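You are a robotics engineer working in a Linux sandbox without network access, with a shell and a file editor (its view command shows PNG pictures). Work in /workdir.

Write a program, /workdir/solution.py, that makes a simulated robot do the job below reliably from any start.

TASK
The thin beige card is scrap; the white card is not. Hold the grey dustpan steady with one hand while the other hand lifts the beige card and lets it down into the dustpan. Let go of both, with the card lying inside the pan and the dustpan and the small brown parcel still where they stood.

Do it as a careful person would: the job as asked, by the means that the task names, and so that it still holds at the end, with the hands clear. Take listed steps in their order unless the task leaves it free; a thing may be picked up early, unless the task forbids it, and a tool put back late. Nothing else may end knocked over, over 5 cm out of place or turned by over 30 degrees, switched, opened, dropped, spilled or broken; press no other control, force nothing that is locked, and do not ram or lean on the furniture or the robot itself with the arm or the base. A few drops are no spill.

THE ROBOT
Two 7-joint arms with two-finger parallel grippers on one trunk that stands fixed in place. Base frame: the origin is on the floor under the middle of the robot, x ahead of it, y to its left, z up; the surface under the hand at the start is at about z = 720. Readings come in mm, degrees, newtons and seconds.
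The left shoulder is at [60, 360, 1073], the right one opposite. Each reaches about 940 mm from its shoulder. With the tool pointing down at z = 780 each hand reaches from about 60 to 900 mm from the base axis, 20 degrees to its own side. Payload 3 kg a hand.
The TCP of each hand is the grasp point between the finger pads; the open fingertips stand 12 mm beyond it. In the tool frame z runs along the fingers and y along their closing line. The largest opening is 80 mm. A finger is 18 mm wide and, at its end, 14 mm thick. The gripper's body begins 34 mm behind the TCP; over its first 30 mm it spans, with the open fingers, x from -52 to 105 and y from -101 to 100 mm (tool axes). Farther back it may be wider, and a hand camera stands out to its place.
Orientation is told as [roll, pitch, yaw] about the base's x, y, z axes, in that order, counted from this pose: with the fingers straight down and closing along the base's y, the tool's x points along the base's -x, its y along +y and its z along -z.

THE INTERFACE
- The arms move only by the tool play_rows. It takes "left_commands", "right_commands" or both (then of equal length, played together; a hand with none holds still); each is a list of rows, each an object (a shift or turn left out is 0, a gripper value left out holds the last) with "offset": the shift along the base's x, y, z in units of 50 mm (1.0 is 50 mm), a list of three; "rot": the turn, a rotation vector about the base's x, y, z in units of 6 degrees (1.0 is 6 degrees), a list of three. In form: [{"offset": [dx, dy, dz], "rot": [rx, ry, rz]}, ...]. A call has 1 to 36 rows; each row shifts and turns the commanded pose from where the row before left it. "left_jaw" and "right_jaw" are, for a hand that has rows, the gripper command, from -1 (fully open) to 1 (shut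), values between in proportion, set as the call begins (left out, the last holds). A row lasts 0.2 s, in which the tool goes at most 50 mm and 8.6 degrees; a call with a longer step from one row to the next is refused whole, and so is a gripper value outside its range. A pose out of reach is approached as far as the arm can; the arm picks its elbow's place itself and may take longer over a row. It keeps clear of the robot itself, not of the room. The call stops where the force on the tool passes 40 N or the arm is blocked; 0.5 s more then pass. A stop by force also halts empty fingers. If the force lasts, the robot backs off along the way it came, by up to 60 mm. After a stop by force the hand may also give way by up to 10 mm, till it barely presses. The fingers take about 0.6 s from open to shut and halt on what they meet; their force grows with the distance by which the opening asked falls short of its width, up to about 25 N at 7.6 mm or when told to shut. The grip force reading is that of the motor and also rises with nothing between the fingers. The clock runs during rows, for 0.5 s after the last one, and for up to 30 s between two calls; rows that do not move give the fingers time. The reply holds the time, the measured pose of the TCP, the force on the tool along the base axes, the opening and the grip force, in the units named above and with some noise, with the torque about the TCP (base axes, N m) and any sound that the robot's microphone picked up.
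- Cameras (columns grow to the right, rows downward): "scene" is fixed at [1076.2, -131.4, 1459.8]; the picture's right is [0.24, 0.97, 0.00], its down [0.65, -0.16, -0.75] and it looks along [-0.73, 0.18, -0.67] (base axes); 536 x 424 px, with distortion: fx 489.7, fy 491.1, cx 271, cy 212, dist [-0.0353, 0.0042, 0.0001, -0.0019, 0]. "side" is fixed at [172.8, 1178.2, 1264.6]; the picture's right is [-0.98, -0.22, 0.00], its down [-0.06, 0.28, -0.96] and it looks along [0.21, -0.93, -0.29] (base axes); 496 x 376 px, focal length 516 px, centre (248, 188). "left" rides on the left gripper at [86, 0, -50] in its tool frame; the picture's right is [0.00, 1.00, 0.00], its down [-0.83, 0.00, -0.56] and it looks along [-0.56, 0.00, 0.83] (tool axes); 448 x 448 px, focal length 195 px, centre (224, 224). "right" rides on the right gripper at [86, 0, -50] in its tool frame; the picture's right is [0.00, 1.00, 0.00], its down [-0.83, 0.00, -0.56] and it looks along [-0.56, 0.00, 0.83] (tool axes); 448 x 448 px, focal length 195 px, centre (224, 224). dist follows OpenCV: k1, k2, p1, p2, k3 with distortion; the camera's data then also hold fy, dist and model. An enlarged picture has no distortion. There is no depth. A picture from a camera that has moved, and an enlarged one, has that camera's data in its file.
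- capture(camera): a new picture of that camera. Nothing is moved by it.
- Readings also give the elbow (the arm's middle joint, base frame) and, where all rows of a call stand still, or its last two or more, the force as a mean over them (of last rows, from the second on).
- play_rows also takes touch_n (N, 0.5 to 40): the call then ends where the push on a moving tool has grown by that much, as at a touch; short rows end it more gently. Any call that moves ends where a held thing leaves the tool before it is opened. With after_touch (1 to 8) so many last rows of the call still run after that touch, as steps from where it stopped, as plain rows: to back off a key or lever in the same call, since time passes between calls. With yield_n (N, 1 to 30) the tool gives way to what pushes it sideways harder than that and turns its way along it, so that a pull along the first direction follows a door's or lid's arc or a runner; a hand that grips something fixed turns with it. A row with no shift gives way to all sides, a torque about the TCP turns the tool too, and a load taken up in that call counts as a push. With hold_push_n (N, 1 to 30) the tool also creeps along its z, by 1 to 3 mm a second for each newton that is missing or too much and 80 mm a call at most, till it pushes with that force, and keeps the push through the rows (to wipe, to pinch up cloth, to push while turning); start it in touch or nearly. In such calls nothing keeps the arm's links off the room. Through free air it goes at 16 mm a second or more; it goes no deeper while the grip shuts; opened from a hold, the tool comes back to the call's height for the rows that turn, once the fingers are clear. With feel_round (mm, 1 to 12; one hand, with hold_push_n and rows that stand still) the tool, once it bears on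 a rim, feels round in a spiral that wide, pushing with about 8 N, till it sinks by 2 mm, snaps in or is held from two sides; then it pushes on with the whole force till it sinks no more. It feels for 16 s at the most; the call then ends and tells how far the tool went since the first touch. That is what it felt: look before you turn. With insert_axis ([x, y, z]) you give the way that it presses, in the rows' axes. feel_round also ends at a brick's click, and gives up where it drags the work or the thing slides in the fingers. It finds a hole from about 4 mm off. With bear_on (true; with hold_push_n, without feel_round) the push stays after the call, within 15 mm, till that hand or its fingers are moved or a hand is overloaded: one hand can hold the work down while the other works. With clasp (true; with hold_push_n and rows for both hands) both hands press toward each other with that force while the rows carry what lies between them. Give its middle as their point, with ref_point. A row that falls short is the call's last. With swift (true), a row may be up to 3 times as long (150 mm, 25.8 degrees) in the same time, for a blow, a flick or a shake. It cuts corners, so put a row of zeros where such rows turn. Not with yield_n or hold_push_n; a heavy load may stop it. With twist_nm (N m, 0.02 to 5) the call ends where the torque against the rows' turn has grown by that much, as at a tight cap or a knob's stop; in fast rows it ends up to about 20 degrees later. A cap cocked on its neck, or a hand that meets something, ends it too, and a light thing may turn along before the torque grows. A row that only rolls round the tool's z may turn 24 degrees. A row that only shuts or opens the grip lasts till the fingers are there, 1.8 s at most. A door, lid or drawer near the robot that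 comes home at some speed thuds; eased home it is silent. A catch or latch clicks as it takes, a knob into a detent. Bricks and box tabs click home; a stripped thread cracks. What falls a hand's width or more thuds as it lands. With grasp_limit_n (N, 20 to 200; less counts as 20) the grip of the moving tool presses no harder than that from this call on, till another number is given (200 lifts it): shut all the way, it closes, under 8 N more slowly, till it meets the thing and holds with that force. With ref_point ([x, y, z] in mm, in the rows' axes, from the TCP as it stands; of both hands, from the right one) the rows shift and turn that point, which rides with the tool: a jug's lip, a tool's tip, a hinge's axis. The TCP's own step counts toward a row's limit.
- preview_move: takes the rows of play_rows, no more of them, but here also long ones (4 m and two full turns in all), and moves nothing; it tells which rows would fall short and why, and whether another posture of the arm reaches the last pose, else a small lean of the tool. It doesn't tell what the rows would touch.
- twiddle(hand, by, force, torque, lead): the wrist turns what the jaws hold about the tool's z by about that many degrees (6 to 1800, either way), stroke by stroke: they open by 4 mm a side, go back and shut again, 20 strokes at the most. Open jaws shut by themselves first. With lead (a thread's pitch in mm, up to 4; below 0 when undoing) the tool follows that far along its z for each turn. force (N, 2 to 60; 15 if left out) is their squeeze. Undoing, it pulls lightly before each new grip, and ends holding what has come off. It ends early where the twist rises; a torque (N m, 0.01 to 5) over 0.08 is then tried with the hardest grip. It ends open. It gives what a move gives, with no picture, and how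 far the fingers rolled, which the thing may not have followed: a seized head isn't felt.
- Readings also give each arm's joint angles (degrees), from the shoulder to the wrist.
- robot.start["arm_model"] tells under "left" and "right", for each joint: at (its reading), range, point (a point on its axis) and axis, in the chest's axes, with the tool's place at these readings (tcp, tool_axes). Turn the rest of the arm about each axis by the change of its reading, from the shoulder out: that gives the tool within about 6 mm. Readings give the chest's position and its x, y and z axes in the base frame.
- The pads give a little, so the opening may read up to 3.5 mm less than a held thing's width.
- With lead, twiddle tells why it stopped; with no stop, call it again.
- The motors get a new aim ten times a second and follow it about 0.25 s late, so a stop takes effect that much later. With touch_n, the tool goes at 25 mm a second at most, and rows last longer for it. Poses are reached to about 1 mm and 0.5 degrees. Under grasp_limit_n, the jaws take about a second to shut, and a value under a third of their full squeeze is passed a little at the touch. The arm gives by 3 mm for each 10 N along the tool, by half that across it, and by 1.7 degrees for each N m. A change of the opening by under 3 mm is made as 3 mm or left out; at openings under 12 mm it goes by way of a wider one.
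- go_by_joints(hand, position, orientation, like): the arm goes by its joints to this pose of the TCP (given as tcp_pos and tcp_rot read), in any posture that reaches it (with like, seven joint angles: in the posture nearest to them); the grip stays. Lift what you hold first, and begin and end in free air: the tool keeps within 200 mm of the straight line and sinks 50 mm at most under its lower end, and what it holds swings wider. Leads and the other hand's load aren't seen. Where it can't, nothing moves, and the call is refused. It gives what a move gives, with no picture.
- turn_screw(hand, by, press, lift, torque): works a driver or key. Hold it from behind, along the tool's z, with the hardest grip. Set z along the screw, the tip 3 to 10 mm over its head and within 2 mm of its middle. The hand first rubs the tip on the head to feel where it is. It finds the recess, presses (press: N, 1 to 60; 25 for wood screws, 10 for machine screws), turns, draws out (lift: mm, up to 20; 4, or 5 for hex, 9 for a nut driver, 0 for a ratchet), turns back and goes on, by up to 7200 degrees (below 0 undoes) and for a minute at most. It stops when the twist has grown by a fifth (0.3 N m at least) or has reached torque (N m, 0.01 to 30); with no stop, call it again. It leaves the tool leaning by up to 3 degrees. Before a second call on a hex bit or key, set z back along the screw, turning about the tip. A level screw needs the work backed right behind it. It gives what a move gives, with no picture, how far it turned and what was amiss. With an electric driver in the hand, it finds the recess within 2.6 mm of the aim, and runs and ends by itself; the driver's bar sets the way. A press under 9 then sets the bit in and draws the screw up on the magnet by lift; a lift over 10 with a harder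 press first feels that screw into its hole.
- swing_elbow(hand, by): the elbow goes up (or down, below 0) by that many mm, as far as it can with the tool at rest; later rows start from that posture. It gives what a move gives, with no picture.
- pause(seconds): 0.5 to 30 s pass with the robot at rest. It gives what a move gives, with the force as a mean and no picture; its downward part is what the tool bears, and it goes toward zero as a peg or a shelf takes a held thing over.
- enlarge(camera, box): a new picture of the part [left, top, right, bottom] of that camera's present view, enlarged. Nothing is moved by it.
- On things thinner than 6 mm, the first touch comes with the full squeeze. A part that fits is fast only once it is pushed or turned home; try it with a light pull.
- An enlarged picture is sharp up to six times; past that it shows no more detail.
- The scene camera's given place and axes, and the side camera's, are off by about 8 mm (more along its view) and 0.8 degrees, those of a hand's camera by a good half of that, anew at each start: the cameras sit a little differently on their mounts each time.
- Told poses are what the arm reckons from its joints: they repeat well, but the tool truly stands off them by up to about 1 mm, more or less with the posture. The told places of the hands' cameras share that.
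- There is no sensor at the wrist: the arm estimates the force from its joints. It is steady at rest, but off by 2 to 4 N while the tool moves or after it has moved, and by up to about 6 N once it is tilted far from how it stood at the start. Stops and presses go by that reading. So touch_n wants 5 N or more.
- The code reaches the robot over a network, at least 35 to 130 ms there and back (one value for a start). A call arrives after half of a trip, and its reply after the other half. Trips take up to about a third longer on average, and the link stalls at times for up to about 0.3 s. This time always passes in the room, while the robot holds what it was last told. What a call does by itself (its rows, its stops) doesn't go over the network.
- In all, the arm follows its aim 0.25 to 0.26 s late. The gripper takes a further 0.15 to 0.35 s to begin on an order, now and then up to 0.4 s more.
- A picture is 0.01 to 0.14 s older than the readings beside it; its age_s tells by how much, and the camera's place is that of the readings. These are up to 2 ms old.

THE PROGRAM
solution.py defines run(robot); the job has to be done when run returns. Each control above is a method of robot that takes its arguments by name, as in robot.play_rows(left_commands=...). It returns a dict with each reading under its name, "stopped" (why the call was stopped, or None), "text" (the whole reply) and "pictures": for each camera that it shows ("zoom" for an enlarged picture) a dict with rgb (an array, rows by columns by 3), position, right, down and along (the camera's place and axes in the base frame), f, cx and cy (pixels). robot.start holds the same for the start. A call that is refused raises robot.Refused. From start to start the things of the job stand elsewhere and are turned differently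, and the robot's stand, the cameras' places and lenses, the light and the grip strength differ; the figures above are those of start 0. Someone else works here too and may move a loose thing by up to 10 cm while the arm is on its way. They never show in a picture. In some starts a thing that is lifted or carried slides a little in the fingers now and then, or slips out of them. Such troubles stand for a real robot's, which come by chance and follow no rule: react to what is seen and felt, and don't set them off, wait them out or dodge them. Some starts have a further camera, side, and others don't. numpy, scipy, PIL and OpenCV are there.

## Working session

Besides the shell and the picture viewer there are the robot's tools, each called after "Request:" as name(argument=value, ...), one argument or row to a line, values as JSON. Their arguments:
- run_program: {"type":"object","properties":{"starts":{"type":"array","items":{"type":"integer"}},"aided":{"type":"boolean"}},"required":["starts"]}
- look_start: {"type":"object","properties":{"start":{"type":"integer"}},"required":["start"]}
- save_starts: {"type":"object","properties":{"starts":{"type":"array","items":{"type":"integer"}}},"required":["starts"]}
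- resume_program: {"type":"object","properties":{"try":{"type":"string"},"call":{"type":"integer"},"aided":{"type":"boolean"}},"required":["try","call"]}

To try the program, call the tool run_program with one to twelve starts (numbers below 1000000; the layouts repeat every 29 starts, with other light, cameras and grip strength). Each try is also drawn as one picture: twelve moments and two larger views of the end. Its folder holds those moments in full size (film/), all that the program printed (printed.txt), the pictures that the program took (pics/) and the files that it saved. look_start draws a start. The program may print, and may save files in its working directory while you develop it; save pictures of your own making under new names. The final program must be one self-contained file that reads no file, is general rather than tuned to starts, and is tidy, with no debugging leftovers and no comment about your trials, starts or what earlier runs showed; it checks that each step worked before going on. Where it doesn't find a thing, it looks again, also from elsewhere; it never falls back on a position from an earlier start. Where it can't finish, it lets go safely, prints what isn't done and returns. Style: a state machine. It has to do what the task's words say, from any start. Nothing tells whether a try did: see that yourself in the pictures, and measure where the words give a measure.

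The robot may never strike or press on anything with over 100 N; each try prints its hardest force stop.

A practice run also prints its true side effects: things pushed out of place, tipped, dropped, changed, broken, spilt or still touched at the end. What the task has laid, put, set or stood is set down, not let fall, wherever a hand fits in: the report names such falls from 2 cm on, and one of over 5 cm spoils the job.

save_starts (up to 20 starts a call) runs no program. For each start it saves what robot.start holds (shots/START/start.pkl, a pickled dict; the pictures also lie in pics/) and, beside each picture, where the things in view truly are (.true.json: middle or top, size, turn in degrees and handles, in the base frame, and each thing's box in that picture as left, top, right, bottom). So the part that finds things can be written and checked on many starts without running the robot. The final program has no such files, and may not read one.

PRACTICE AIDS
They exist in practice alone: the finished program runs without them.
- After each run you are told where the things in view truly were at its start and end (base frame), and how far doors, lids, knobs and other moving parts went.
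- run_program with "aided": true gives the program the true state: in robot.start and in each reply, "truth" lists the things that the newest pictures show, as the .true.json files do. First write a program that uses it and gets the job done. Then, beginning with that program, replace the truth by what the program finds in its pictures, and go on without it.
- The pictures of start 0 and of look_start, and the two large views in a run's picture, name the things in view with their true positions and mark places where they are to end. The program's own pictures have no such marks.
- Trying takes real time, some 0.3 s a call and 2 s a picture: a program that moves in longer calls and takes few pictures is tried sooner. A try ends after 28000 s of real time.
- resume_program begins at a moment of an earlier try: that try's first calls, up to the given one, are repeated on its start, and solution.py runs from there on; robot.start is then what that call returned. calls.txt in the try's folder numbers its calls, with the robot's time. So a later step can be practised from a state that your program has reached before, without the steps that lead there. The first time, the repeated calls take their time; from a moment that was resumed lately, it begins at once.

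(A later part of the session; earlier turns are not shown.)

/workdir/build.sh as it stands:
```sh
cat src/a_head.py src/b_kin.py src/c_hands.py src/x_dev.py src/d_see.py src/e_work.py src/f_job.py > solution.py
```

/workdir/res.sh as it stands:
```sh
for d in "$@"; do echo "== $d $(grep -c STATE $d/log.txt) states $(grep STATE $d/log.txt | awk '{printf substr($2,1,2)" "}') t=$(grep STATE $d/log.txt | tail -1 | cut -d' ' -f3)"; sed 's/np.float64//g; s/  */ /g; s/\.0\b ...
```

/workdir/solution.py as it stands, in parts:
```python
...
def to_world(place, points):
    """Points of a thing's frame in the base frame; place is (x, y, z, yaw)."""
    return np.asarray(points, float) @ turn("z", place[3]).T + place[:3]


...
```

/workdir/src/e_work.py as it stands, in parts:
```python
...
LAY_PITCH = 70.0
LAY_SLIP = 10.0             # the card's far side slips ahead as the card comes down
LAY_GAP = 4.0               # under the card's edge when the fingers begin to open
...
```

Request:
run_program(
  starts=[123,116,131,126,137,144],
)

```text
start 123: the program ran to its end; ended at 333 s after 208 calls; force stops 0; side effects: none; picture: runs/017_start123/film.png
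truly, at the start (base frame, mm): dustpan middle [441.0, -291.0, 752.0], turned -4.0 degrees; contents card middle [400.0, 194.0, 820.0], turned -90.0 degrees; sponge middle [610.0, -60.0, 736.0]; small parcel middle [450.0, 200.0, 770.0], turned -90.0 degrees; polythene sleeve middle [660.0, 100.0, 720.0], its own corners [[561.0, 165.0, 720.0], [569.0, 25.0, 720.0], [759.0, 35.0, 720.0], [751.0, 175.0, 720.0]], 100% lying open; red-ink marker pen middle [635.0, 248.0, 730.0], turned 168.0 degrees; marker cap middle [687.0, 237.0, 731.0], turned 168.0 degrees
truly, at the end (base frame, mm): dustpan middle [441.0, -292.0, 752.0], turned -4.0 degrees; contents card middle [468.0, -285.0, 724.0], turned 115.0 degrees; small parcel middle [447.0, 198.0, 770.0], turned -90.0 degrees; red-ink marker pen middle [635.0, 248.0, 730.0], turned 168.0 degrees; marker cap middle [687.0, 237.0, 731.0], turned 168.0 degrees; contents card middle [660.0, 350.0, 720.0], turned -104.0 degrees; polythene sleeve middle [660.0, 100.0, 720.0], its own corners [[561.0, 165.0, 720.0], [569.0, 25.0, 720.0], [759.0, 35.0, 720.0], [751.0, 175.0, 720.0]], 100% lying open
truly, parts that move: ink pad lid turns from 0 (shut) to 175 (open) degrees: 170 at the start, 170 to 170 on the way, 170 at the end; postal scale tare button slides from 0 (shut) to 2 (open) mm: -0 at the start, -0 to -0 on the way, -0 at the end; cushion machine switch turns from -10 (shut) to 10 (open) degrees: -10 at the start, -10 to -10 on the way, -10 at the end; tape dispenser lever turns from 0 (shut) to 65 (open) degrees: -0 at the start, -0 to -0 on the way, -0 at the end
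Done.

start 116: the program ran to its end; ended at 132 s after 69 calls; force stops 0; side effects: none; picture: runs/017_start116/film.png
truly, at the start (base frame, mm): dustpan middle [449.0, -194.0, 752.0], turned 2.0 degrees; contents card middle [400.0, 294.0, 820.0], turned -90.0 degrees; small parcel middle [450.0, 300.0, 770.0], turned -90.0 degrees; sponge middle [610.0, 40.0, 736.0]; polythene sleeve middle [660.0, 200.0, 720.0], its own corners [[562.0, 265.0, 720.0], [569.0, 125.0, 720.0], [759.0, 135.0, 720.0], [751.0, 275.0, 720.0]], 100% lying open; red-ink marker pen middle [635.0, 348.0, 730.0], turned 168.0 degrees; marker cap middle [687.0, 337.0, 731.0], turned 168.0 degrees
truly, at the end (base frame, mm): dustpan middle [449.0, -195.0, 752.0], turned 2.0 degrees; contents card middle [490.0, -226.0, 724.0], turned 180.0 degrees; small parcel middle [450.0, 300.0, 770.0], turned -90.0 degrees; red-ink marker pen middle [635.0, 348.0, 730.0], turned 168.0 degrees; polythene sleeve middle [660.0, 200.0, 720.0], its own corners [[562.0, 265.0, 720.0], [569.0, 125.0, 720.0], [759.0, 135.0, 720.0], [751.0, 275.0, 720.0]], 100% lying open; sponge middle [610.0, 40.0, 736.0]; marker cap middle [687.0, 337.0, 731.0], turned 168.0 degrees
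truly, parts that move: cushion machine switch turns from -10 (shut) to 10 (open) degrees: -10 at the start, -10 to -10 on the way, -10 at the end; tape dispenser lever turns from 0 (shut) to 65 (open) degrees: -0 at the start, -0 to -0 on the way, -0 at the end
Done.

start 131: the program ran to its end; ended at 253 s after 147 calls; force stops 0; side effects: none; picture: runs/017_start131/film.png
truly, at the start (base frame, mm): dustpan middle [436.0, -229.0, 752.0], turned -10.0 degrees; contents card middle [400.0, 244.0, 820.0], turned -90.0 degrees; small parcel middle [450.0, 250.0, 770.0], turned -90.0 degrees; sponge middle [610.0, -10.0, 736.0]; polythene sleeve middle [660.0, 150.0, 720.0], its own corners [[562.0, 215.0, 720.0], [569.0, 75.0, 720.0], [759.0, 85.0, 720.0], [751.0, 225.0, 720.0]], 100% lying open; red-ink marker pen middle [635.0, 298.0, 730.0], turned 168.0 degrees; marker cap middle [687.0, 287.0, 731.0], turned 168.0 degrees
truly, at the end (base frame, mm): dustpan middle [436.0, -229.0, 752.0], turned -9.0 degrees; contents card middle [465.0, -232.0, 724.0], turned 109.0 degrees; small parcel middle [448.0, 249.0, 770.0], turned -90.0 degrees; red-ink marker pen middle [635.0, 298.0, 730.0], turned 168.0 degrees; polythene sleeve middle [660.0, 150.0, 720.0], its own corners [[562.0, 215.0, 720.0], [569.0, 75.0, 720.0], [759.0, 85.0, 720.0], [751.0, 225.0, 720.0]], 100% lying open; marker cap middle [687.0, 287.0, 731.0], turned 168.0 degrees; contents card middle [660.0, 400.0, 720.0], turned -104.0 degrees; sponge middle [610.0, -10.0, 736.0]
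truly, parts that move: third bench drawer slides from 0 (shut) to 320 (open) mm: 0 at the start, 0 to 0 on the way, 0 at the end; ink pad lid turns from 0 (shut) to 175 (open) degrees: 170 at the start, 170 to 170 on the way, 170 at the end; postal scale tare button slides from 0 (shut) to 2 (open) mm: -0 at the start, -0 to -0 on the way, -0 at the end; tape dispenser lever turns from 0 (shut) to 65 (open) degrees: -0 at the start, -0 to -0 on the way, -0 at the end; cushion machine switch turns from -10 (shut) to 10 (open) degrees: -10 at the start, -10 to -10 on the way, -10 at the end
Done.

start 126: the program ran to its end; ended at 128 s after 71 calls; force stops 0; side effects: none; picture: runs/017_start126/film.png
truly, at the start (base frame, mm): dustpan middle [468.0, -266.0, 752.0], turned -85.0 degrees; contents card middle [400.0, 294.0, 820.0], turned -90.0 degrees; sponge middle [610.0, 40.0, 736.0]; polythene sleeve middle [660.0, 200.0, 720.0], its own corners [[561.0, 265.0, 720.0], [569.0, 125.0, 720.0], [759.0, 135.0, 720.0], [751.0, 275.0, 720.0]], 100% lying open; cotton wick middle [885.0, -6.0, 783.0]; water pot middle [885.0, 4.0, 766.0], turned -90.0 degrees; marker cap middle [687.0, 337.0, 731.0], turned 168.0 degrees; sealer timer dial middle [915.0, 125.0, 754.0], turned to 0.0 degrees (shut 0.0, open 120.0); red-ink marker pen middle [635.0, 348.0, 730.0], turned 168.0 degrees; small parcel middle [450.0, 300.0, 770.0], turned -90.0 degrees; sealer arm middle [970.0, 272.0, 875.0], turned to -24.0 degrees (shut -24.0, open 0.0); gummed tape dispenser middle [964.0, -61.0, 775.0], turned -90.0 degrees; heat sealer middle [904.0, 260.0, 767.0], turned -90.0 degrees; tape dispenser lever middle [930.0, -190.0, 888.0], turned to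 -0.0 degrees (shut 0.0, open 65.0); contents card middle [660.0, 450.0, 720.0], turned -104.0 degrees
truly, at the end (base frame, mm): dustpan middle [468.0, -267.0, 752.0], turned -84.0 degrees; contents card middle [527.0, -300.0, 724.0], turned -88.0 degrees; small parcel middle [450.0, 300.0, 770.0], turned -90.0 degrees; red-ink marker pen middle [635.0, 348.0, 730.0], turned 168.0 degrees; polythene sleeve middle [660.0, 200.0, 720.0], its own corners [[561.0, 265.0, 720.0], [569.0, 125.0, 720.0], [759.0, 135.0, 720.0], [751.0, 275.0, 720.0]], 100% lying open; sponge middle [610.0, 40.0, 736.0]; marker cap middle [687.0, 337.0, 731.0], turned 168.0 degrees
truly, parts that move: sealer timer dial turns from 0 (shut) to 120 (open) degrees: 0 at the start, 0 to 0 on the way, 0 at the end; sealer arm turns from -24 (shut) to 0 (open) degrees: -24 at the start, -24 to -24 on the way, -24 at the end; tape dispenser lever turns from 0 (shut) to 65 (open) degrees: -0 at the start, -0 to -0 on the way, -0 at the end; cushion machine switch turns from -10 (shut) to 10 (open) degrees: -10 at the start, -10 to -10 on the way, -10 at the end; start button slides from 0 (shut) to 3 (open) mm: -0 at the start, -0 to -0 on the way, -0 at the end
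Done.

start 137: the program ran to its end; ended at 124 s after 69 calls; force stops 0; side effects: none; picture: runs/017_start137/film.png
truly, at the start (base frame, mm): dustpan middle [410.0, -252.0, 752.0], turned -94.0 degrees; contents card middle [400.0, 244.0, 820.0], turned -90.0 degrees; small parcel middle [450.0, 250.0, 770.0], turned -90.0 degrees; sponge middle [610.0, -10.0, 736.0]; polythene sleeve middle [660.0, 150.0, 720.0], its own corners [[561.0, 215.0, 720.0], [569.0, 75.0, 720.0], [759.0, 85.0, 720.0], [751.0, 225.0, 720.0]], 100% lying open
truly, at the end (base frame, mm): dustpan middle [411.0, -252.0, 752.0], turned -94.0 degrees; contents card middle [412.0, -280.0, 724.0], turned -36.0 degrees; small parcel middle [450.0, 250.0, 770.0], turned -90.0 degrees; red-ink marker pen middle [635.0, 298.0, 730.0], turned 168.0 degrees; polythene sleeve middle [660.0, 150.0, 720.0], its own corners [[561.0, 215.0, 720.0], [569.0, 75.0, 720.0], [759.0, 85.0, 720.0], [751.0, 225.0, 720.0]], 100% lying open; marker cap middle [687.0, 287.0, 731.0], turned 168.0 degrees; contents card middle [660.0, 400.0, 720.0], turned -104.0 degrees; sponge middle [610.0, -10.0, 736.0]
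truly, parts that move: tape dispenser lever turns from 0 (shut) to 65 (open) degrees: -0 at the start, -0 to -0 on the way, -0 at the end; cushion machine switch turns from -10 (shut) to 10 (open) degrees: -10 at the start, -10 to -10 on the way, -10 at the end
Done.

start 144: the program ran to its end; ended at 133 s after 70 calls; force stops 0; side effects: none; picture: runs/017_start144/film.png
truly, at the start (base frame, mm): dustpan middle [451.0, -257.0, 752.0], turned -2.0 degrees; contents card middle [400.0, 244.0, 820.0], turned -90.0 degrees; small parcel middle [450.0, 250.0, 770.0], turned -90.0 degrees; sponge middle [610.0, -10.0, 736.0]; polythene sleeve middle [660.0, 150.0, 720.0], its own corners [[561.0, 215.0, 720.0], [569.0, 75.0, 720.0], [759.0, 85.0, 720.0], [751.0, 225.0, 720.0]], 100% lying open; red-ink marker pen middle [635.0, 298.0, 730.0], turned 168.0 degrees; marker cap middle [687.0, 287.0, 731.0], turned 168.0 degrees
truly, at the end (base frame, mm): dustpan middle [451.0, -255.0, 752.0], turned -2.0 degrees; contents card middle [490.0, -308.0, 724.0], turned 175.0 degrees; small parcel middle [450.0, 250.0, 770.0], turned -90.0 degrees; red-ink marker pen middle [635.0, 298.0, 730.0], turned 168.0 degrees; polythene sleeve middle [660.0, 150.0, 720.0], its own corners [[561.0, 215.0, 720.0], [569.0, 75.0, 720.0], [759.0, 85.0, 720.0], [751.0, 225.0, 720.0]], 100% lying open; marker cap middle [687.0, 287.0, 731.0], turned 168.0 degrees; contents card middle [660.0, 400.0, 720.0], turned -104.0 degrees; sponge middle [610.0, -10.0, 736.0]
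truly, parts that move: third bench drawer slides from 0 (shut) to 320 (open) mm: 0 at the start, 0 to 0 on the way, 0 at the end; fourth bench drawer slides from 0 (shut) to 320 (open) mm: 0 at the start, 0 to 0 on the way, 0 at the end; cushion machine switch turns from -10 (shut) to 10 (open) degrees: -10 at the start, -10 to -10 on the way, -10 at the end; tape dispenser lever turns from 0 (shut) to 65 (open) degrees: -0 at the start, -0 to -0 on the way, -0 at the end
Done.
```

```bash
cd /workdir && SHOW='TROUBLE\|PREVIEW\|REFUSED\|RESULT\|^hold\|^seen\|^lay\|by joints\|gap [0-5]\?[0-9]$' sh res.sh runs/017_*
```

```text
== runs/017_start116 11 states su ho se pi tu se pi ca la ch le  t=115.5
 by joints [ 8.6 -26.9 0.2 142.2 2.4 79.5 8 ] [-0.6 -0.2 0.4 0.2 0.3 -0.1 -0.2]
 by joints [ 21.6 -29.1 -21.7 147.5 -12 60.4 -81.6] [-0.9 0.3 0.7 -0.2 0.7 0.1 -0.8]
 by joints [ -39.8 -27.9 60.9 156.4 -126.4 -17.2 -26.5] [-0.3 -0.3 0 0.3 1.1 -0.2 -1 ]
hold [-145, 0, 51.43] ((-180), array([ 0 , 0.5, -0 ]))
seen [449.7 299.3 720 0.2] [400.1 293 820.5 0 ]
way left 12 5.6 4.5 [ 16.3 17.7 36.4 164.9 -100.2 85.1 87.4] gap 24
seen [449.8 299.3 720 0.3] [385.7 236.3 820.5 29.1]
lay [ 40 -60 3] 271.3345998319246 43.2
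RESULT margin 20.58848856607311 [ 489.3 -227.1 724 -90.1]
 by joints [ -6 -27.1 4.3 147.7 2.3 59.4 -93.3] [ 1 -0.1 -1 -0 -0.3 -0.1 0 ]
== runs/017_start123 26 states su ho se pi tu se pi tu sl se pi tu sl se pi tu sl se pi tu se pi ca la ch le  t=314.8
 by joints [ 1.3 -27.1 6.7 142.2 4.9 79.7 5.4] [ 0.1 0.1 -0.2 -0.1 0 -0 0.2]
 by joints [ 13.2 -27.9 -13.9 147.6 -7.5 59.8 -85.3] [-0 0.1 -0.1 -0 0.3 0 -0.1]
 by joints [ -39.3 -16.7 47 154.6 -147.2 -11 -197.6] [ 0.4 0.2 -0.5 0.1 0.2 0.3 -0.5]
hold [-105, 0, 47.83] ((0), array([ 0 , -0.5, 0 ]))
seen [449.4 198.1 720 -0.2] [399.4 192.5 820.5 -0.1]
seen [449.5 198.1 720 -0.1] [472.6 189 820.5 -0.9]
seen [448.6 198.3 720 -0.2] [424.1 187.8 820.5 -0.6]
seen [447.8 197.3 720 -0.2] [412.1 184.5 820.5 -0.2]
seen [446.8 197.3 720 -0.2] [401.3 183.2 820.5 -0.7]
seen [446.7 196.7 720 -0.2] [383.5 158.9 820.5 18.9]
way left 9 7 4.4 [ 26.5 75.1 57.3 50.5 -36.3 75.5 -180.5] gap 52
lay [10 -0 3] 206.13714346426516 29.8
RESULT margin 8.869642623286836 [ 468.1 -285 724 24.7]
 by joints [-19.8 -28.3 17.3 147.6 9.4 60 -99.2] [ 0.8 0 -0.8 0 -0.4 -0.1 0.4]
== runs/017_start126 11 states su ho se pi tu se pi ca la ch le  t=111.3
 by joints [ -1.6 -27.3 9.3 142.1 5.9 79.9 4.3] [ 0.4 -0 -0.1 0.1 -0.4 -0.3 0.3]
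 by joints [ 11.6 -27.7 -12.4 147.6 -6.6 59.7 -86 ] [-0.9 -0.1 0.8 0.3 0.5 -0.3 -0.8]
 by joints [ -6.4 0.1 -12.8 150.9 46.9 61.7 30.1] [ 2.6 0.1 -2.8 -0.1 0.1 0.2 -0.2]
hold [100, -120.5, 23] ((0), array([0 , 0.8, 0 ]))
seen [449.2 299.6 720 0.1] [399.6 293.4 820.5 -0 ]
seen [449.7 298.8 720 0.2] [388.1 237.3 820.5 28.2]
way left 1 51.9 2.2 [ 31.4 63 45.4 67.4 -65.8 65.3 1.9] gap 28
lay [40 80 3] 5.53835145381035 30.1
RESULT margin 21.47974899243554 [ 526.1 -300 724 1.9]
 PREVIEW 7 left hand would fall short: row 2 (row 2: the arm is stretched; short by 22 mm and 1 degrees; another posture of the ar
 PREVIEW 8 left hand would fall short: row 2 (row 2: the arm is stretched; short by 16 mm and 1 degrees; another posture of the ar
 by joints [ 28.6 -24.1 -10.9 144.8 -5.2 59 -68.7] [-0.6 -0 0.6 0.1 0.2 -0.2 -0.2]
 by joints [ 11.9 -27.7 -12.6 147.6 -6.7 59.7 -85.9] [-0.8 0.2 0.8 -0.1 0.5 0.1 -0.7]
== runs/017_start131 22 states su ho se pi tu se pi tu sl se pi tu sl se pi tu se pi ca la ch le  t=236.5
 by joints [ 6.9 -26.9 1.7 142.2 2.9 79.5 7.4] [-0.1 -0 -0.1 -0 0.2 -0 -0.3]
 by joints [ 20.5 -28.9 -20.7 147.5 -11.4 60.3 -82.1] [-0.6 0.1 0.6 0 0.2 0 -0.2]
 by joints [ -38.6 4.7 78.7 143.2 146.7 -30 -102.7] [ 2.7 -0.8 -2.7 -0 1 0.3 -0.8]
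hold [-125, 0, 49.63] ((0), array([ 0 , -0.3, 0 ]))
seen [449.4 249.9 720 -0.1] [399.5 244.3 820.5 -0.2]
way left 0 12.8 2.7 [ 12.7 20.1 43.1 164.2 -107.3 87.7 85.1] gap 25
seen [450.3 250.2 720 0 ] [466.1 235.8 820.5 -1.8]
seen [449.9 249 720 0 ] [429.6 233 820.5 -1.4]
seen [446.9 248.6 720 -0.1] [399.1 230.7 820.5 -1.7]
way left 8 10.9 3.2 [ 44.1 13.6 12.3 166.9 -105.8 77.8 89.4] gap 55
seen [447.6 249 720 -0.1] [385 210.7 820.5 18.4]
way left 8 3.3 4.4 [ 19.5 64.1 49.9 68.9 -26.6 68.7 -187.5] gap 58
lay [ 10 -10 3] 200.5654306831106 31.1
RESULT margin 11.228264669389969 [ 466.4 -232.2 724 19.2]
 by joints [ -45.4 -35.7 40.6 146.6 24.9 64.3 -112 ] [-1.8 -0.9 1.5 -0.1 1.2 0.5 -0.9]
== runs/017_start137 11 states su ho se pi tu se pi ca la ch le  t=107.5
 by joints [ 2.7 -27 5.5 142.2 4.4 79.6 5.9] [ 0.1 -0 -0.2 0 -0.1 -0 -0.2]
 by joints [ 15.8 -28.1 -16.3 147.6 -8.8 59.9 -84.2] [-1.4 0.3 1.3 -0.2 0.9 0.3 -0.7]
 by joints [-52.8 23.8 42.7 127.6 39.5 48.7 52 ] [ 2.2 -0.8 -2.3 -0.1 1.4 0.9 -0.6]
hold [100, 120.5, 23] ((0), array([0 , 0.8, 0 ]))
seen [451.1 249.8 720 -0.2] [401 244.2 820.5 -0.3]
seen [451 250 720 -0.2] [388.2 186.3 820.5 19.2]
way left 2 14.4 4.4 [ 45.1 61.1 39.2 62.5 -49.9 83.2 51.7] gap 40
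lay [10 10 3] 55.96178052784778 44.1
RESULT margin 7.014697294244719 [ 412.8 -279.3 724 53.4]
 by joints [-18.2 -28 15.8 147.6 8.5 59.8 -98.5] [-1.3 -0.3 1.2 0 0.8 0.1 -0.8]
== runs/017_start144 11 states su ho se pi tu se pi ca la ch le  t=112.0
 by joints [ 3.6 -27 4.6 142.2 4.1 79.6 6.2] [-0.1 -0 0.3 -0 0 0.1 0.1]
 by joints [ 16.7 -28.3 -17.1 147.6 -9.3 60 -83.8] [-0.5 0 0.3 0.1 0.2 -0.3 -0.3]
 by joints [ -34.2 -23.1 49.4 157.7 -141.4 -13.5 -196.4] [ 1 0.4 -0.6 -0.1 -1.6 0.4 1.8]
hold [-145, 0, 51.43] ((0), array([ 0 , -0.5, 0 ]))
seen [449.4 249.3 720 0 ] [399.7 243.8 820.5 -0.1]
seen [449.5 249.2 720 0 ] [387.2 184.3 820.5 18.5]
lay [ 40 -80 3] 267.5816392427975 21.1
RESULT margin 21.507196212316536 [ 490.1 -307.9 724 84.9]
 by joints [-19 -28.2 16.6 147.6 9 59.9 -98.9] [ 0.7 0.2 -0.6 -0.1 -0.5 0.2 0.7]
```

View /workdir/runs/017_start123/film.png

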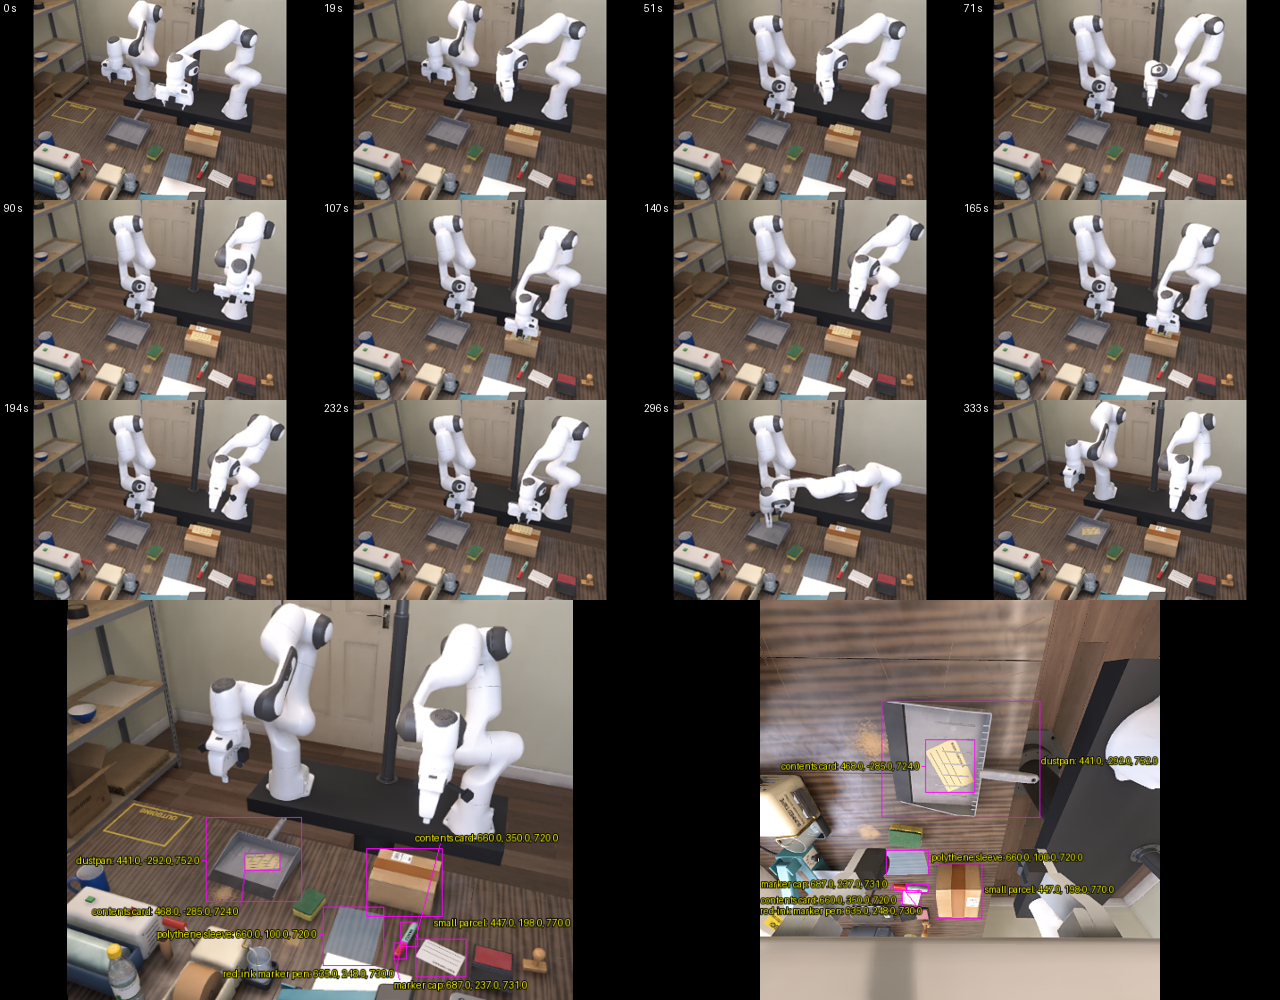

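```bash
cd /workdir && sed -i 's/^LAY_SLIP = 10.0 /LAY_SLIP = 15.0 /' src/e_work.py && sh build.sh && cat >> solution.py <<'E'


class Faulty(Job):
    n = 0
    def survey(self):
        state = super().survey()
        self.n += 1
        if self.n == 1:
            self.true_pan = self.pan
            self.pan = self.pan + [45, -40, 0, 5]
            self.calls = 0
        return state
    def make_sure_of_pan(self):
        self.calls += 1
        if self.calls > 2: super().make_sure_of_pan()
    def carry_card(self):
        true = self.pan
        self.pan = np.append(to_world(true, [50, 0, 0]), true[3])
        try: return super().carry_card()
        finally: self.pan = true

def run(robot):
    Faulty(robot).run()
E
```

```text
(no output)
```

Request:
run_program(
  starts=[1,11,21],
)

```text
start 1: the program ran to its end; ended at 245 s after 148 calls; force stops 7, the hardest at 40 N; side effects: none; picture: runs/018_start1/film.png
truly, at the start (base frame, mm): dustpan middle [431.0, -284.0, 752.0], turned 79.0 degrees; contents card middle [400.0, 244.0, 820.0], turned -90.0 degrees; small parcel middle [450.0, 250.0, 770.0], turned -90.0 degrees; polythene sleeve middle [660.0, 150.0, 720.0], its own corners [[562.0, 215.0, 720.0], [569.0, 75.0, 720.0], [759.0, 85.0, 720.0], [751.0, 225.0, 720.0]], 100% lying open; sponge middle [610.0, -10.0, 736.0]; red-ink marker pen middle [635.0, 298.0, 730.0], turned 168.0 degrees; marker cap middle [687.0, 287.0, 731.0], turned 168.0 degrees; contents card middle [660.0, 400.0, 720.0], turned -104.0 degrees; sealer arm middle [970.0, 222.0, 875.0], turned to -24.0 degrees (shut -24.0, open 0.0); sealer timer dial middle [915.0, 75.0, 754.0], turned to 0.0 degrees (shut 0.0, open 120.0)
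truly, at the end (base frame, mm): dustpan middle [433.0, -285.0, 752.0], turned 78.0 degrees; contents card middle [470.0, -198.0, 720.0], turned 172.0 degrees; small parcel middle [450.0, 250.0, 770.0], turned -90.0 degrees; red-ink marker pen middle [635.0, 298.0, 730.0], turned 168.0 degrees; polythene sleeve middle [660.0, 150.0, 720.0], its own corners [[562.0, 215.0, 720.0], [569.0, 75.0, 720.0], [759.0, 85.0, 720.0], [751.0, 225.0, 720.0]], 100% lying open; marker cap middle [687.0, 287.0, 731.0], turned 168.0 degrees; contents card middle [660.0, 400.0, 720.0], turned -104.0 degrees; sponge middle [610.0, -10.0, 736.0]
truly, parts that move: sealer arm turns from -24 (shut) to 0 (open) degrees: -24 at the start, -24 to -24 on the way, -24 at the end; sealer timer dial turns from 0 (shut) to 120 (open) degrees: 0 at the start, 0 to 0 on the way, 0 at the end; fourth bench drawer slides from 0 (shut) to 320 (open) mm: 0 at the start, 0 to 0 on the way, 0 at the end; cushion machine switch turns from -10 (shut) to 10 (open) degrees: -10 at the start, -10 to -10 on the way, -10 at the end; small spray bottle trigger turns from 0 (shut) to 20 (open) degrees: -0 at the start, -0 to -0 on the way, -0 at the end; third bench drawer slides from 0 (shut) to 320 (open) mm: 0 at the start, 0 to 0 on the way, 0 at the end; tape dispenser lever turns from 0 (shut) to 65 (open) degrees: -0 at the start, -0 to -0 on the way, -0 at the end
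hold_pan: the dustpan has moved
Not done: the beige card is not wholly inside the dustpan; it is not seen on the parcel either

start 11: the program ran to its end; ended at 488 s after 240 calls; force stops 0; side effects: none; picture: runs/018_start11/film.png
truly, at the start (base frame, mm): dustpan middle [460.0, -252.0, 752.0], turned 5.0 degrees; contents card middle [400.0, 194.0, 820.0], turned -90.0 degrees; sealer arm middle [970.0, 172.0, 875.0], turned to -24.0 degrees (shut -24.0, open 0.0); marker cap middle [687.0, 237.0, 731.0], turned 168.0 degrees; polythene sleeve middle [660.0, 100.0, 720.0], its own corners [[562.0, 165.0, 720.0], [569.0, 25.0, 720.0], [759.0, 35.0, 720.0], [751.0, 175.0, 720.0]], 100% lying open; red-ink marker pen middle [635.0, 248.0, 730.0], turned 168.0 degrees; small parcel middle [450.0, 200.0, 770.0], turned -90.0 degrees; tape dispenser lever middle [930.0, -291.0, 888.0], turned to -0.0 degrees (shut 0.0, open 65.0); cushion machine switch middle [895.0, -470.0, 844.0], turned to -10.0 degrees (shut -10.0, open 10.0); sponge middle [610.0, -60.0, 736.0]; contents card middle [660.0, 350.0, 720.0], turned -104.0 degrees; sealer timer dial middle [915.0, 25.0, 754.0], turned to 0.0 degrees (shut 0.0, open 120.0); heat sealer middle [904.0, 160.0, 767.0], turned -90.0 degrees; cotton wick middle [885.0, -107.0, 783.0]; bare tape core middle [910.0, -370.0, 755.0], turned -90.0 degrees
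truly, at the end (base frame, mm): dustpan middle [460.0, -244.0, 752.0], turned 5.0 degrees; contents card middle [553.0, -295.0, 726.0], turned -177.0 degrees; small parcel middle [450.0, 197.0, 770.0], turned -90.0 degrees; red-ink marker pen middle [635.0, 248.0, 730.0], turned 168.0 degrees; marker cap middle [687.0, 237.0, 731.0], turned 168.0 degrees; contents card middle [660.0, 350.0, 720.0], turned -104.0 degrees; polythene sleeve middle [660.0, 100.0, 720.0], its own corners [[562.0, 165.0, 720.0], [569.0, 25.0, 720.0], [759.0, 35.0, 720.0], [751.0, 175.0, 720.0]], 100% lying open
truly, parts that move: sealer arm turns from -24 (shut) to 0 (open) degrees: -24 at the start, -24 to -24 on the way, -24 at the end; tape dispenser lever turns from 0 (shut) to 65 (open) degrees: -0 at the start, -0 to -0 on the way, -0 at the end; cushion machine switch turns from -10 (shut) to 10 (open) degrees: -10 at the start, -10 to -10 on the way, -10 at the end; sealer timer dial turns from 0 (shut) to 120 (open) degrees: 0 at the start, 0 to 0 on the way, 0 at the end; third bench drawer slides from 0 (shut) to 320 (open) mm: 0 at the start, 0 to 0 on the way, 0 at the end; second bench drawer slides from 0 (shut) to 320 (open) mm: 0 at the start, 0 to 0 on the way, 0 at the end; ink pad lid turns from 0 (shut) to 175 (open) degrees: 170 at the start, 170 to 170 on the way, 170 at the end; postal scale tare button slides from 0 (shut) to 2 (open) mm: -0 at the start, -0 to -0 on the way, -0 at the end
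hold_pan: the fingers did not close on the dustpan
check_card: there is no clear way for the left hand
check_card: there is no clear way for the left hand
check_card: there is no clear way for the left hand
check_card: there is no clear way for the left hand
check_card: there is no clear way for the left hand
check_card: there is no clear way for the left hand
Not done: the beige card is not wholly inside the dustpan

start 21: the program ran to its end; ended at 287 s after 77 calls; force stops 0; side effects: none; picture: runs/018_start21/film.png
truly, at the start (base frame, mm): dustpan middle [410.0, -252.0, 752.0], turned -94.0 degrees; contents card middle [400.0, 244.0, 820.0], turned -90.0 degrees; sponge middle [610.0, -10.0, 736.0]; polythene sleeve middle [660.0, 150.0, 720.0], its own corners [[561.0, 215.0, 720.0], [569.0, 75.0, 720.0], [759.0, 85.0, 720.0], [751.0, 225.0, 720.0]], 100% lying open; cotton wick middle [885.0, -56.0, 783.0]; water pot middle [885.0, -46.0, 766.0], turned -90.0 degrees; small parcel middle [450.0, 250.0, 770.0], turned -90.0 degrees; sealer timer dial middle [915.0, 75.0, 754.0], turned to 0.0 degrees (shut 0.0, open 120.0); marker cap middle [687.0, 287.0, 731.0], turned 168.0 degrees; red-ink marker pen middle [635.0, 298.0, 730.0], turned 168.0 degrees; sealer arm middle [970.0, 222.0, 875.0], turned to -24.0 degrees (shut -24.0, open 0.0); cushion machine switch middle [895.0, -420.0, 844.0], turned to -10.0 degrees (shut -10.0, open 10.0); tape dispenser lever middle [930.0, -240.0, 888.0], turned to -0.0 degrees (shut 0.0, open 65.0); gummed tape dispenser middle [964.0, -111.0, 775.0], turned -90.0 degrees
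truly, at the end (base frame, mm): dustpan middle [408.0, -252.0, 752.0], turned -94.0 degrees; contents card middle [387.0, 186.0, 820.0], turned -71.0 degrees; small parcel middle [450.0, 250.0, 770.0], turned -90.0 degrees; red-ink marker pen middle [635.0, 298.0, 730.0], turned 168.0 degrees; polythene sleeve middle [660.0, 150.0, 720.0], its own corners [[561.0, 215.0, 720.0], [569.0, 75.0, 720.0], [759.0, 85.0, 720.0], [751.0, 225.0, 720.0]], 100% lying open; marker cap middle [687.0, 287.0, 731.0], turned 168.0 degrees; contents card middle [660.0, 400.0, 720.0], turned -104.0 degrees; sponge middle [610.0, -10.0, 736.0]
truly, parts that move: sealer timer dial turns from 0 (shut) to 120 (open) degrees: 0 at the start, 0 to 0 on the way, 0 at the end; sealer arm turns from -24 (shut) to 0 (open) degrees: -24 at the start, -24 to -24 on the way, -24 at the end; cushion machine switch turns from -10 (shut) to 10 (open) degrees: -10 at the start, -10 to -10 on the way, -10 at the end; tape dispenser lever turns from 0 (shut) to 65 (open) degrees: -0 at the start, -0 to -0 on the way, -0 at the end
hold_pan: the dustpan has moved
carry_card: there is no clear way for the left hand
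carry_card: there is no clear way for the left hand
carry_card: there is no clear way for the left hand
carry_card: there is no clear way for the left hand
carry_card: there is no clear way for the left hand
carry_card: there is no clear way for the left hand
Not done: the beige card is not in the dustpan
```

```bash
cd /workdir && SHOW='TROUBLE\|PREVIEW\|REFUSED\|RESULT\|^hold\|^lay\|search dustpan\|^grip\|^down' sh res.sh runs/018_* | uniq; awk '/STATE check_card/{n++} n{print}' runs/018_start1/log.txt | sed 's/np.float64//g; s/  */ /g; s/\.0\b//g; s/\. / /g; s/\.\]/]/g' | awk '/^ push/{printf "%s/%s ",$2,$3; next}{print}' | cut -c1-400 | head -30
```

```text
== runs/018_start1 16 states su ho re su ho se pi tu se pi ca la ch ch se gi  t=232.1
 search dustpan [((0.99), array([ 433 , -286.1, 78.4])), ((0.99), array([ 431.6, -284 , 78.4]))]
 search dustpan [((0.99), array([ 432.1, -285 , 78.3])), ((0.99), array([ 432.1, -285 , 78.3]))]
hold [-145, 0, 51.43] ((0), array([ 0 , -0.5, 0 ]))
 search dustpan [((0.94), array([ 428.2, -282.3, 78.4])), ((0.94), array([ 428.2, -282.3, 78.4]))]
TROUBLE the dustpan has moved
 search dustpan [((0.97), array([ 432 , -283 , 78.3])), ((0.97), array([ 432 , -283 , 78.3]))]
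 search dustpan [((0.98), array([ 432.3, -283.1, 78.3])), ((0.98), array([ 432.3, -283.1, 78.3]))]
hold [-145, 0, 51.43] ((0), array([ 0 , -0.5, 0 ]))
 search dustpan [((0.94), array([ 428.2, -282.1, 78.4])), ((0.94), array([ 428.2, -282.1, 78.4]))]
 search dustpan [((0.92), array([ 428.2, -282.4, 78.4])), ((0.92), array([ 428.2, -282.4, 78.4]))]
 search dustpan [((0.93), array([ 428.1, -282.3, 78.3])), ((0.93), array([ 428.1, -282.3, 78.3]))]
grip 22 [-1.4 -1.6 1.2]
lay [ 20 -20 3] 258.33580840782537 31.2
down None
RESULT margin -10.99649499277595 [ 470.8 -193.3 724 74.8]
RESULT margin -10.03716417021218 [ 470.8 -194.6 724 74.5]
== runs/018_start11 48 states su ho re su ho se pi tu se pi tu sl se pi tu sl se pi tu sl se pi tu sl se pi tu se pi ca la ch re se ch re se ch re se ch re se ch re se ch gi  t=458.6
 search dustpan [((0.95), array([ 459.3, -246.3, 4.2])), ((0.95), array([ 459.3, -246.2, 4.2]))]
 search dustpan [((0.99), array([ 456.6, -250 , 4.2])), ((0.71), array([ 455.7, -237.1, 4.2]))]
hold [-145, 0, 51.43] ((-180), array([ 0 , 0.3, -0 ]))
 search dustpan [((0.35), array([ 500.8, -273.7, 74.6])), ((0.35), array([ 500.2, -273.7, 74.6]))]
TROUBLE the fingers did not close on the dustpan
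 search dustpan [((0.97), array([ 460.3, -244.1, 5.4])), ((0.97), array([ 460.3, -244.1, 5.4]))]
 search dustpan [((0.99), array([ 460.5, -243.5, 5.4])), ((0.99), array([ 460.5, -243.5, 5.4]))]
hold [-125, 0, 49.63] ((0), array([ 0 , -0.5, 0 ]))
 search dustpan [((0.82), array([ 460.7, -245.4, 6 ])), ((0.82), array([ 460.7, -245.4, 6 ]))]
 search dustpan [((0.85), array([ 460.7, -245.2, 6 ])), ((0.85), array([ 460.7, -245.2, 6 ]))]
 search dustpan [((0.85), array([ 460.6, -245.3, 6 ])), ((0.85), array([ 460.6, -245.3, 6 ]))]
grip 21.8 [-0.5 1.7 1.3]
lay [ 40 -80 3] 275.4654074782974 41.2
down stopped in row 7 (left hand): the force on the tool changed by as much as was asked; the commanded pose now lies on the row's
RESULT margin -24.80982736275371 [ 553 -293.3 724 -88.5]
TROUBLE there is no clear way for the left hand
RESULT margin -25.69541073406225 [ 553.3 -295.4 724 90.1]
TROUBLE there is no clear way for the left hand
RESULT margin -27.36998675836105 [ 553.8 -296 724 87.7]
TROUBLE there is no clear way for the left hand
RESULT margin -26.855810447353036 [ 554 -295.4 724 89.3]
TROUBLE there is no clear way for the left hand
RESULT margin -26.37074198819792 [ 553.9 -295.9 724 -90.1]
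TROUBLE there is no clear way for the left hand
RESULT margin -26.498646042638626 [ 554.1 -295.2 724 -89.9]
TROUBLE there is no clear way for the left hand
== runs/018_start21 22 states su ho re su ho se pi tu se pi ca re ca re ca re ca re ca re ca gi  t=239.9
 search dustpan [((0.98), array([ 409.2, -248.3, -94.1])), ((0.98), array([ 409.2, -248.3, -94.1]))]
 search dustpan [((0.99), array([ 406.5, -251.3, -94.1])), ((0.99), array([ 406.6, -251.3, -94.1]))]
hold [100, -120.5, 23] ((0), array([0 , 0.8, 0 ]))
 search dustpan [((0.8), array([ 404.1, -253.2, -94.2])), ((0.8), array([ 404.1, -253.2, -94.2]))]
TROUBLE the dustpan has moved
 search dustpan [((0.99), array([ 409.3, -250.4, -94.2])), ((0.99), array([ 409.3, -250.4, -94.2]))]
 search dustpan [((0.99), array([ 408.9, -250.3, -94.1])), ((0.99), array([ 408.9, -250.3, -94.1]))]
hold [100, 120.5, 23] ((0), array([0 , 0.8, 0 ]))
 search dustpan [((0.78), array([ 404.1, -253.1, -94.3])), ((0.78), array([ 404.1, -253.1, -94.3]))]
 search dustpan [((0.79), array([ 404.1, -252.7, -94.3])), ((0.79), array([ 404.1, -252.7, -94.3]))]
 search dustpan [((0.76), array([ 404 , -252.6, -94.3])), ((0.76), array([ 404 , -252.7, -94.3]))]
grip 3 [-2.7 -2.2 1.3]
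TROUBLE there is no clear way for the left hand
STATE check_card 150.3
RESULT margin -10.99649499277595 [ 470.8 -193.3 724 74.8]
way left 3 2.9 0 [ 26.4 55.8 37.5 87.4 -40.5 51 -27.2] gap 114
 still beige card 0.54 [-0.1 -1.2 0 0.2]
 search beige card [((0.69), array([ 470.8, -194.6, 74.5])), ((0.63), array([ 368 , -203 , -12.1]))]
STATE check_card 160.6
RESULT margin -10.03716417021218 [ 470.8 -194.6 724 74.5]
way left 3 1.4 0 [ 26.5 55.8 37.5 87.3 -40.4 51 -27.5] gap 114
0/3.7 -0.1/3.7 0.5/2.6 0.5/2.6 -2.3/2.6 -2.4/2.7 -1.2/1.9 -1.3/1.9 0.8/1.8 0.7/1.8 2.9/1.7 1.3/1.6 0.3/2 -1.2/3.1 -0.9/2.8 0/2 -1.7/4.1 1.7/1.6 1.3/1.7 3/1.5 0.1/1.2 0.1/1.2 0.2/1.2 2.4/1.1 1.1/0.8 0.8/0.8 1/0.8 3.1/0.7 5.1/1 5.4/1 3.7/1 2.6/0.7 3.2/0.8  search beige card [((0.52), array([ 366.4, -203.8, -11.6])), ((0.5), array([ 508.2, -211 , 78 ]))]
STATE seek_card 213.3
way left 0 0.6 0 [-17.4 -28 32.3 144.4 16.7 60.9 -86.5] gap 427
 search beige card [((0.63), array([260.5, 47.7, 0.1])), ((0.53), array([576.6, 80.9, 2.2]))]
 search beige card [((0.57), array([ 407.6, -112 , 78.1])), ((0.53), array([ 521.8, -136.5, 78.2]))]
way left 0 0.4 0 [-45.9 -14.1 45.1 118 8.4 97.3 -4.7] gap 499
 search beige card [((0.54), array([592.5, 46.9, 78.4])), ((0.52), array([465.7, 311.4, 89.2]))]
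 search beige card [((0.69), array([ 388.8, -187.3, 78 ])), ((0.61), array([ 371.9, -156.6, -11.1]))]
way left 0 0.2 0 [-25.8 -14.1 58.7 125.1 13.6 63 -34.1] gap 304
 search beige card [((0.6), array([488.1, 205.7, -0.2])), ((0.58), array([585.7, 234.7, -88.4]))]
 search beige card [((0.58), array([ 353.5, -332 , 78.4])), ((0.5), array([ 387.3, -185.1, 77.5]))]
way left 0 0.2 0 [-33.6 -37.5 42.9 140.8 24.4 85.5 -6.1] gap 405
 search beige card [((0.51), array([343.5, 289 , -0.3])), ((0.48), array([343.6, 299.4, -0.4]))]
 search beige card [((0.58), array([ 525.9, -238.5, -12.5])), ((0.5), array([ 392 , -186.9, 78.1]))]
STATE give_up 232.1
way left 0 0.4 0 [-15.8 -27.6 30.8 144.4 15.8 60.6 -85.7] gap 429
 still parcel 0.75 [-0.3 0.1 0 -0.1]
way right 0 0.2 0 [-20.3 -28.4 17.8 147.6 9.7 60 -99.4] gap 359
 by joints [-20.3 -28.4 17.8 147.6 9.7 60 -99.4] [ 1.6 0.1 -1.5 0.1 -1 -0.2 0.6]
 still dustpan 0.97 [ 1.8 -1.1 0 -0.4]
```

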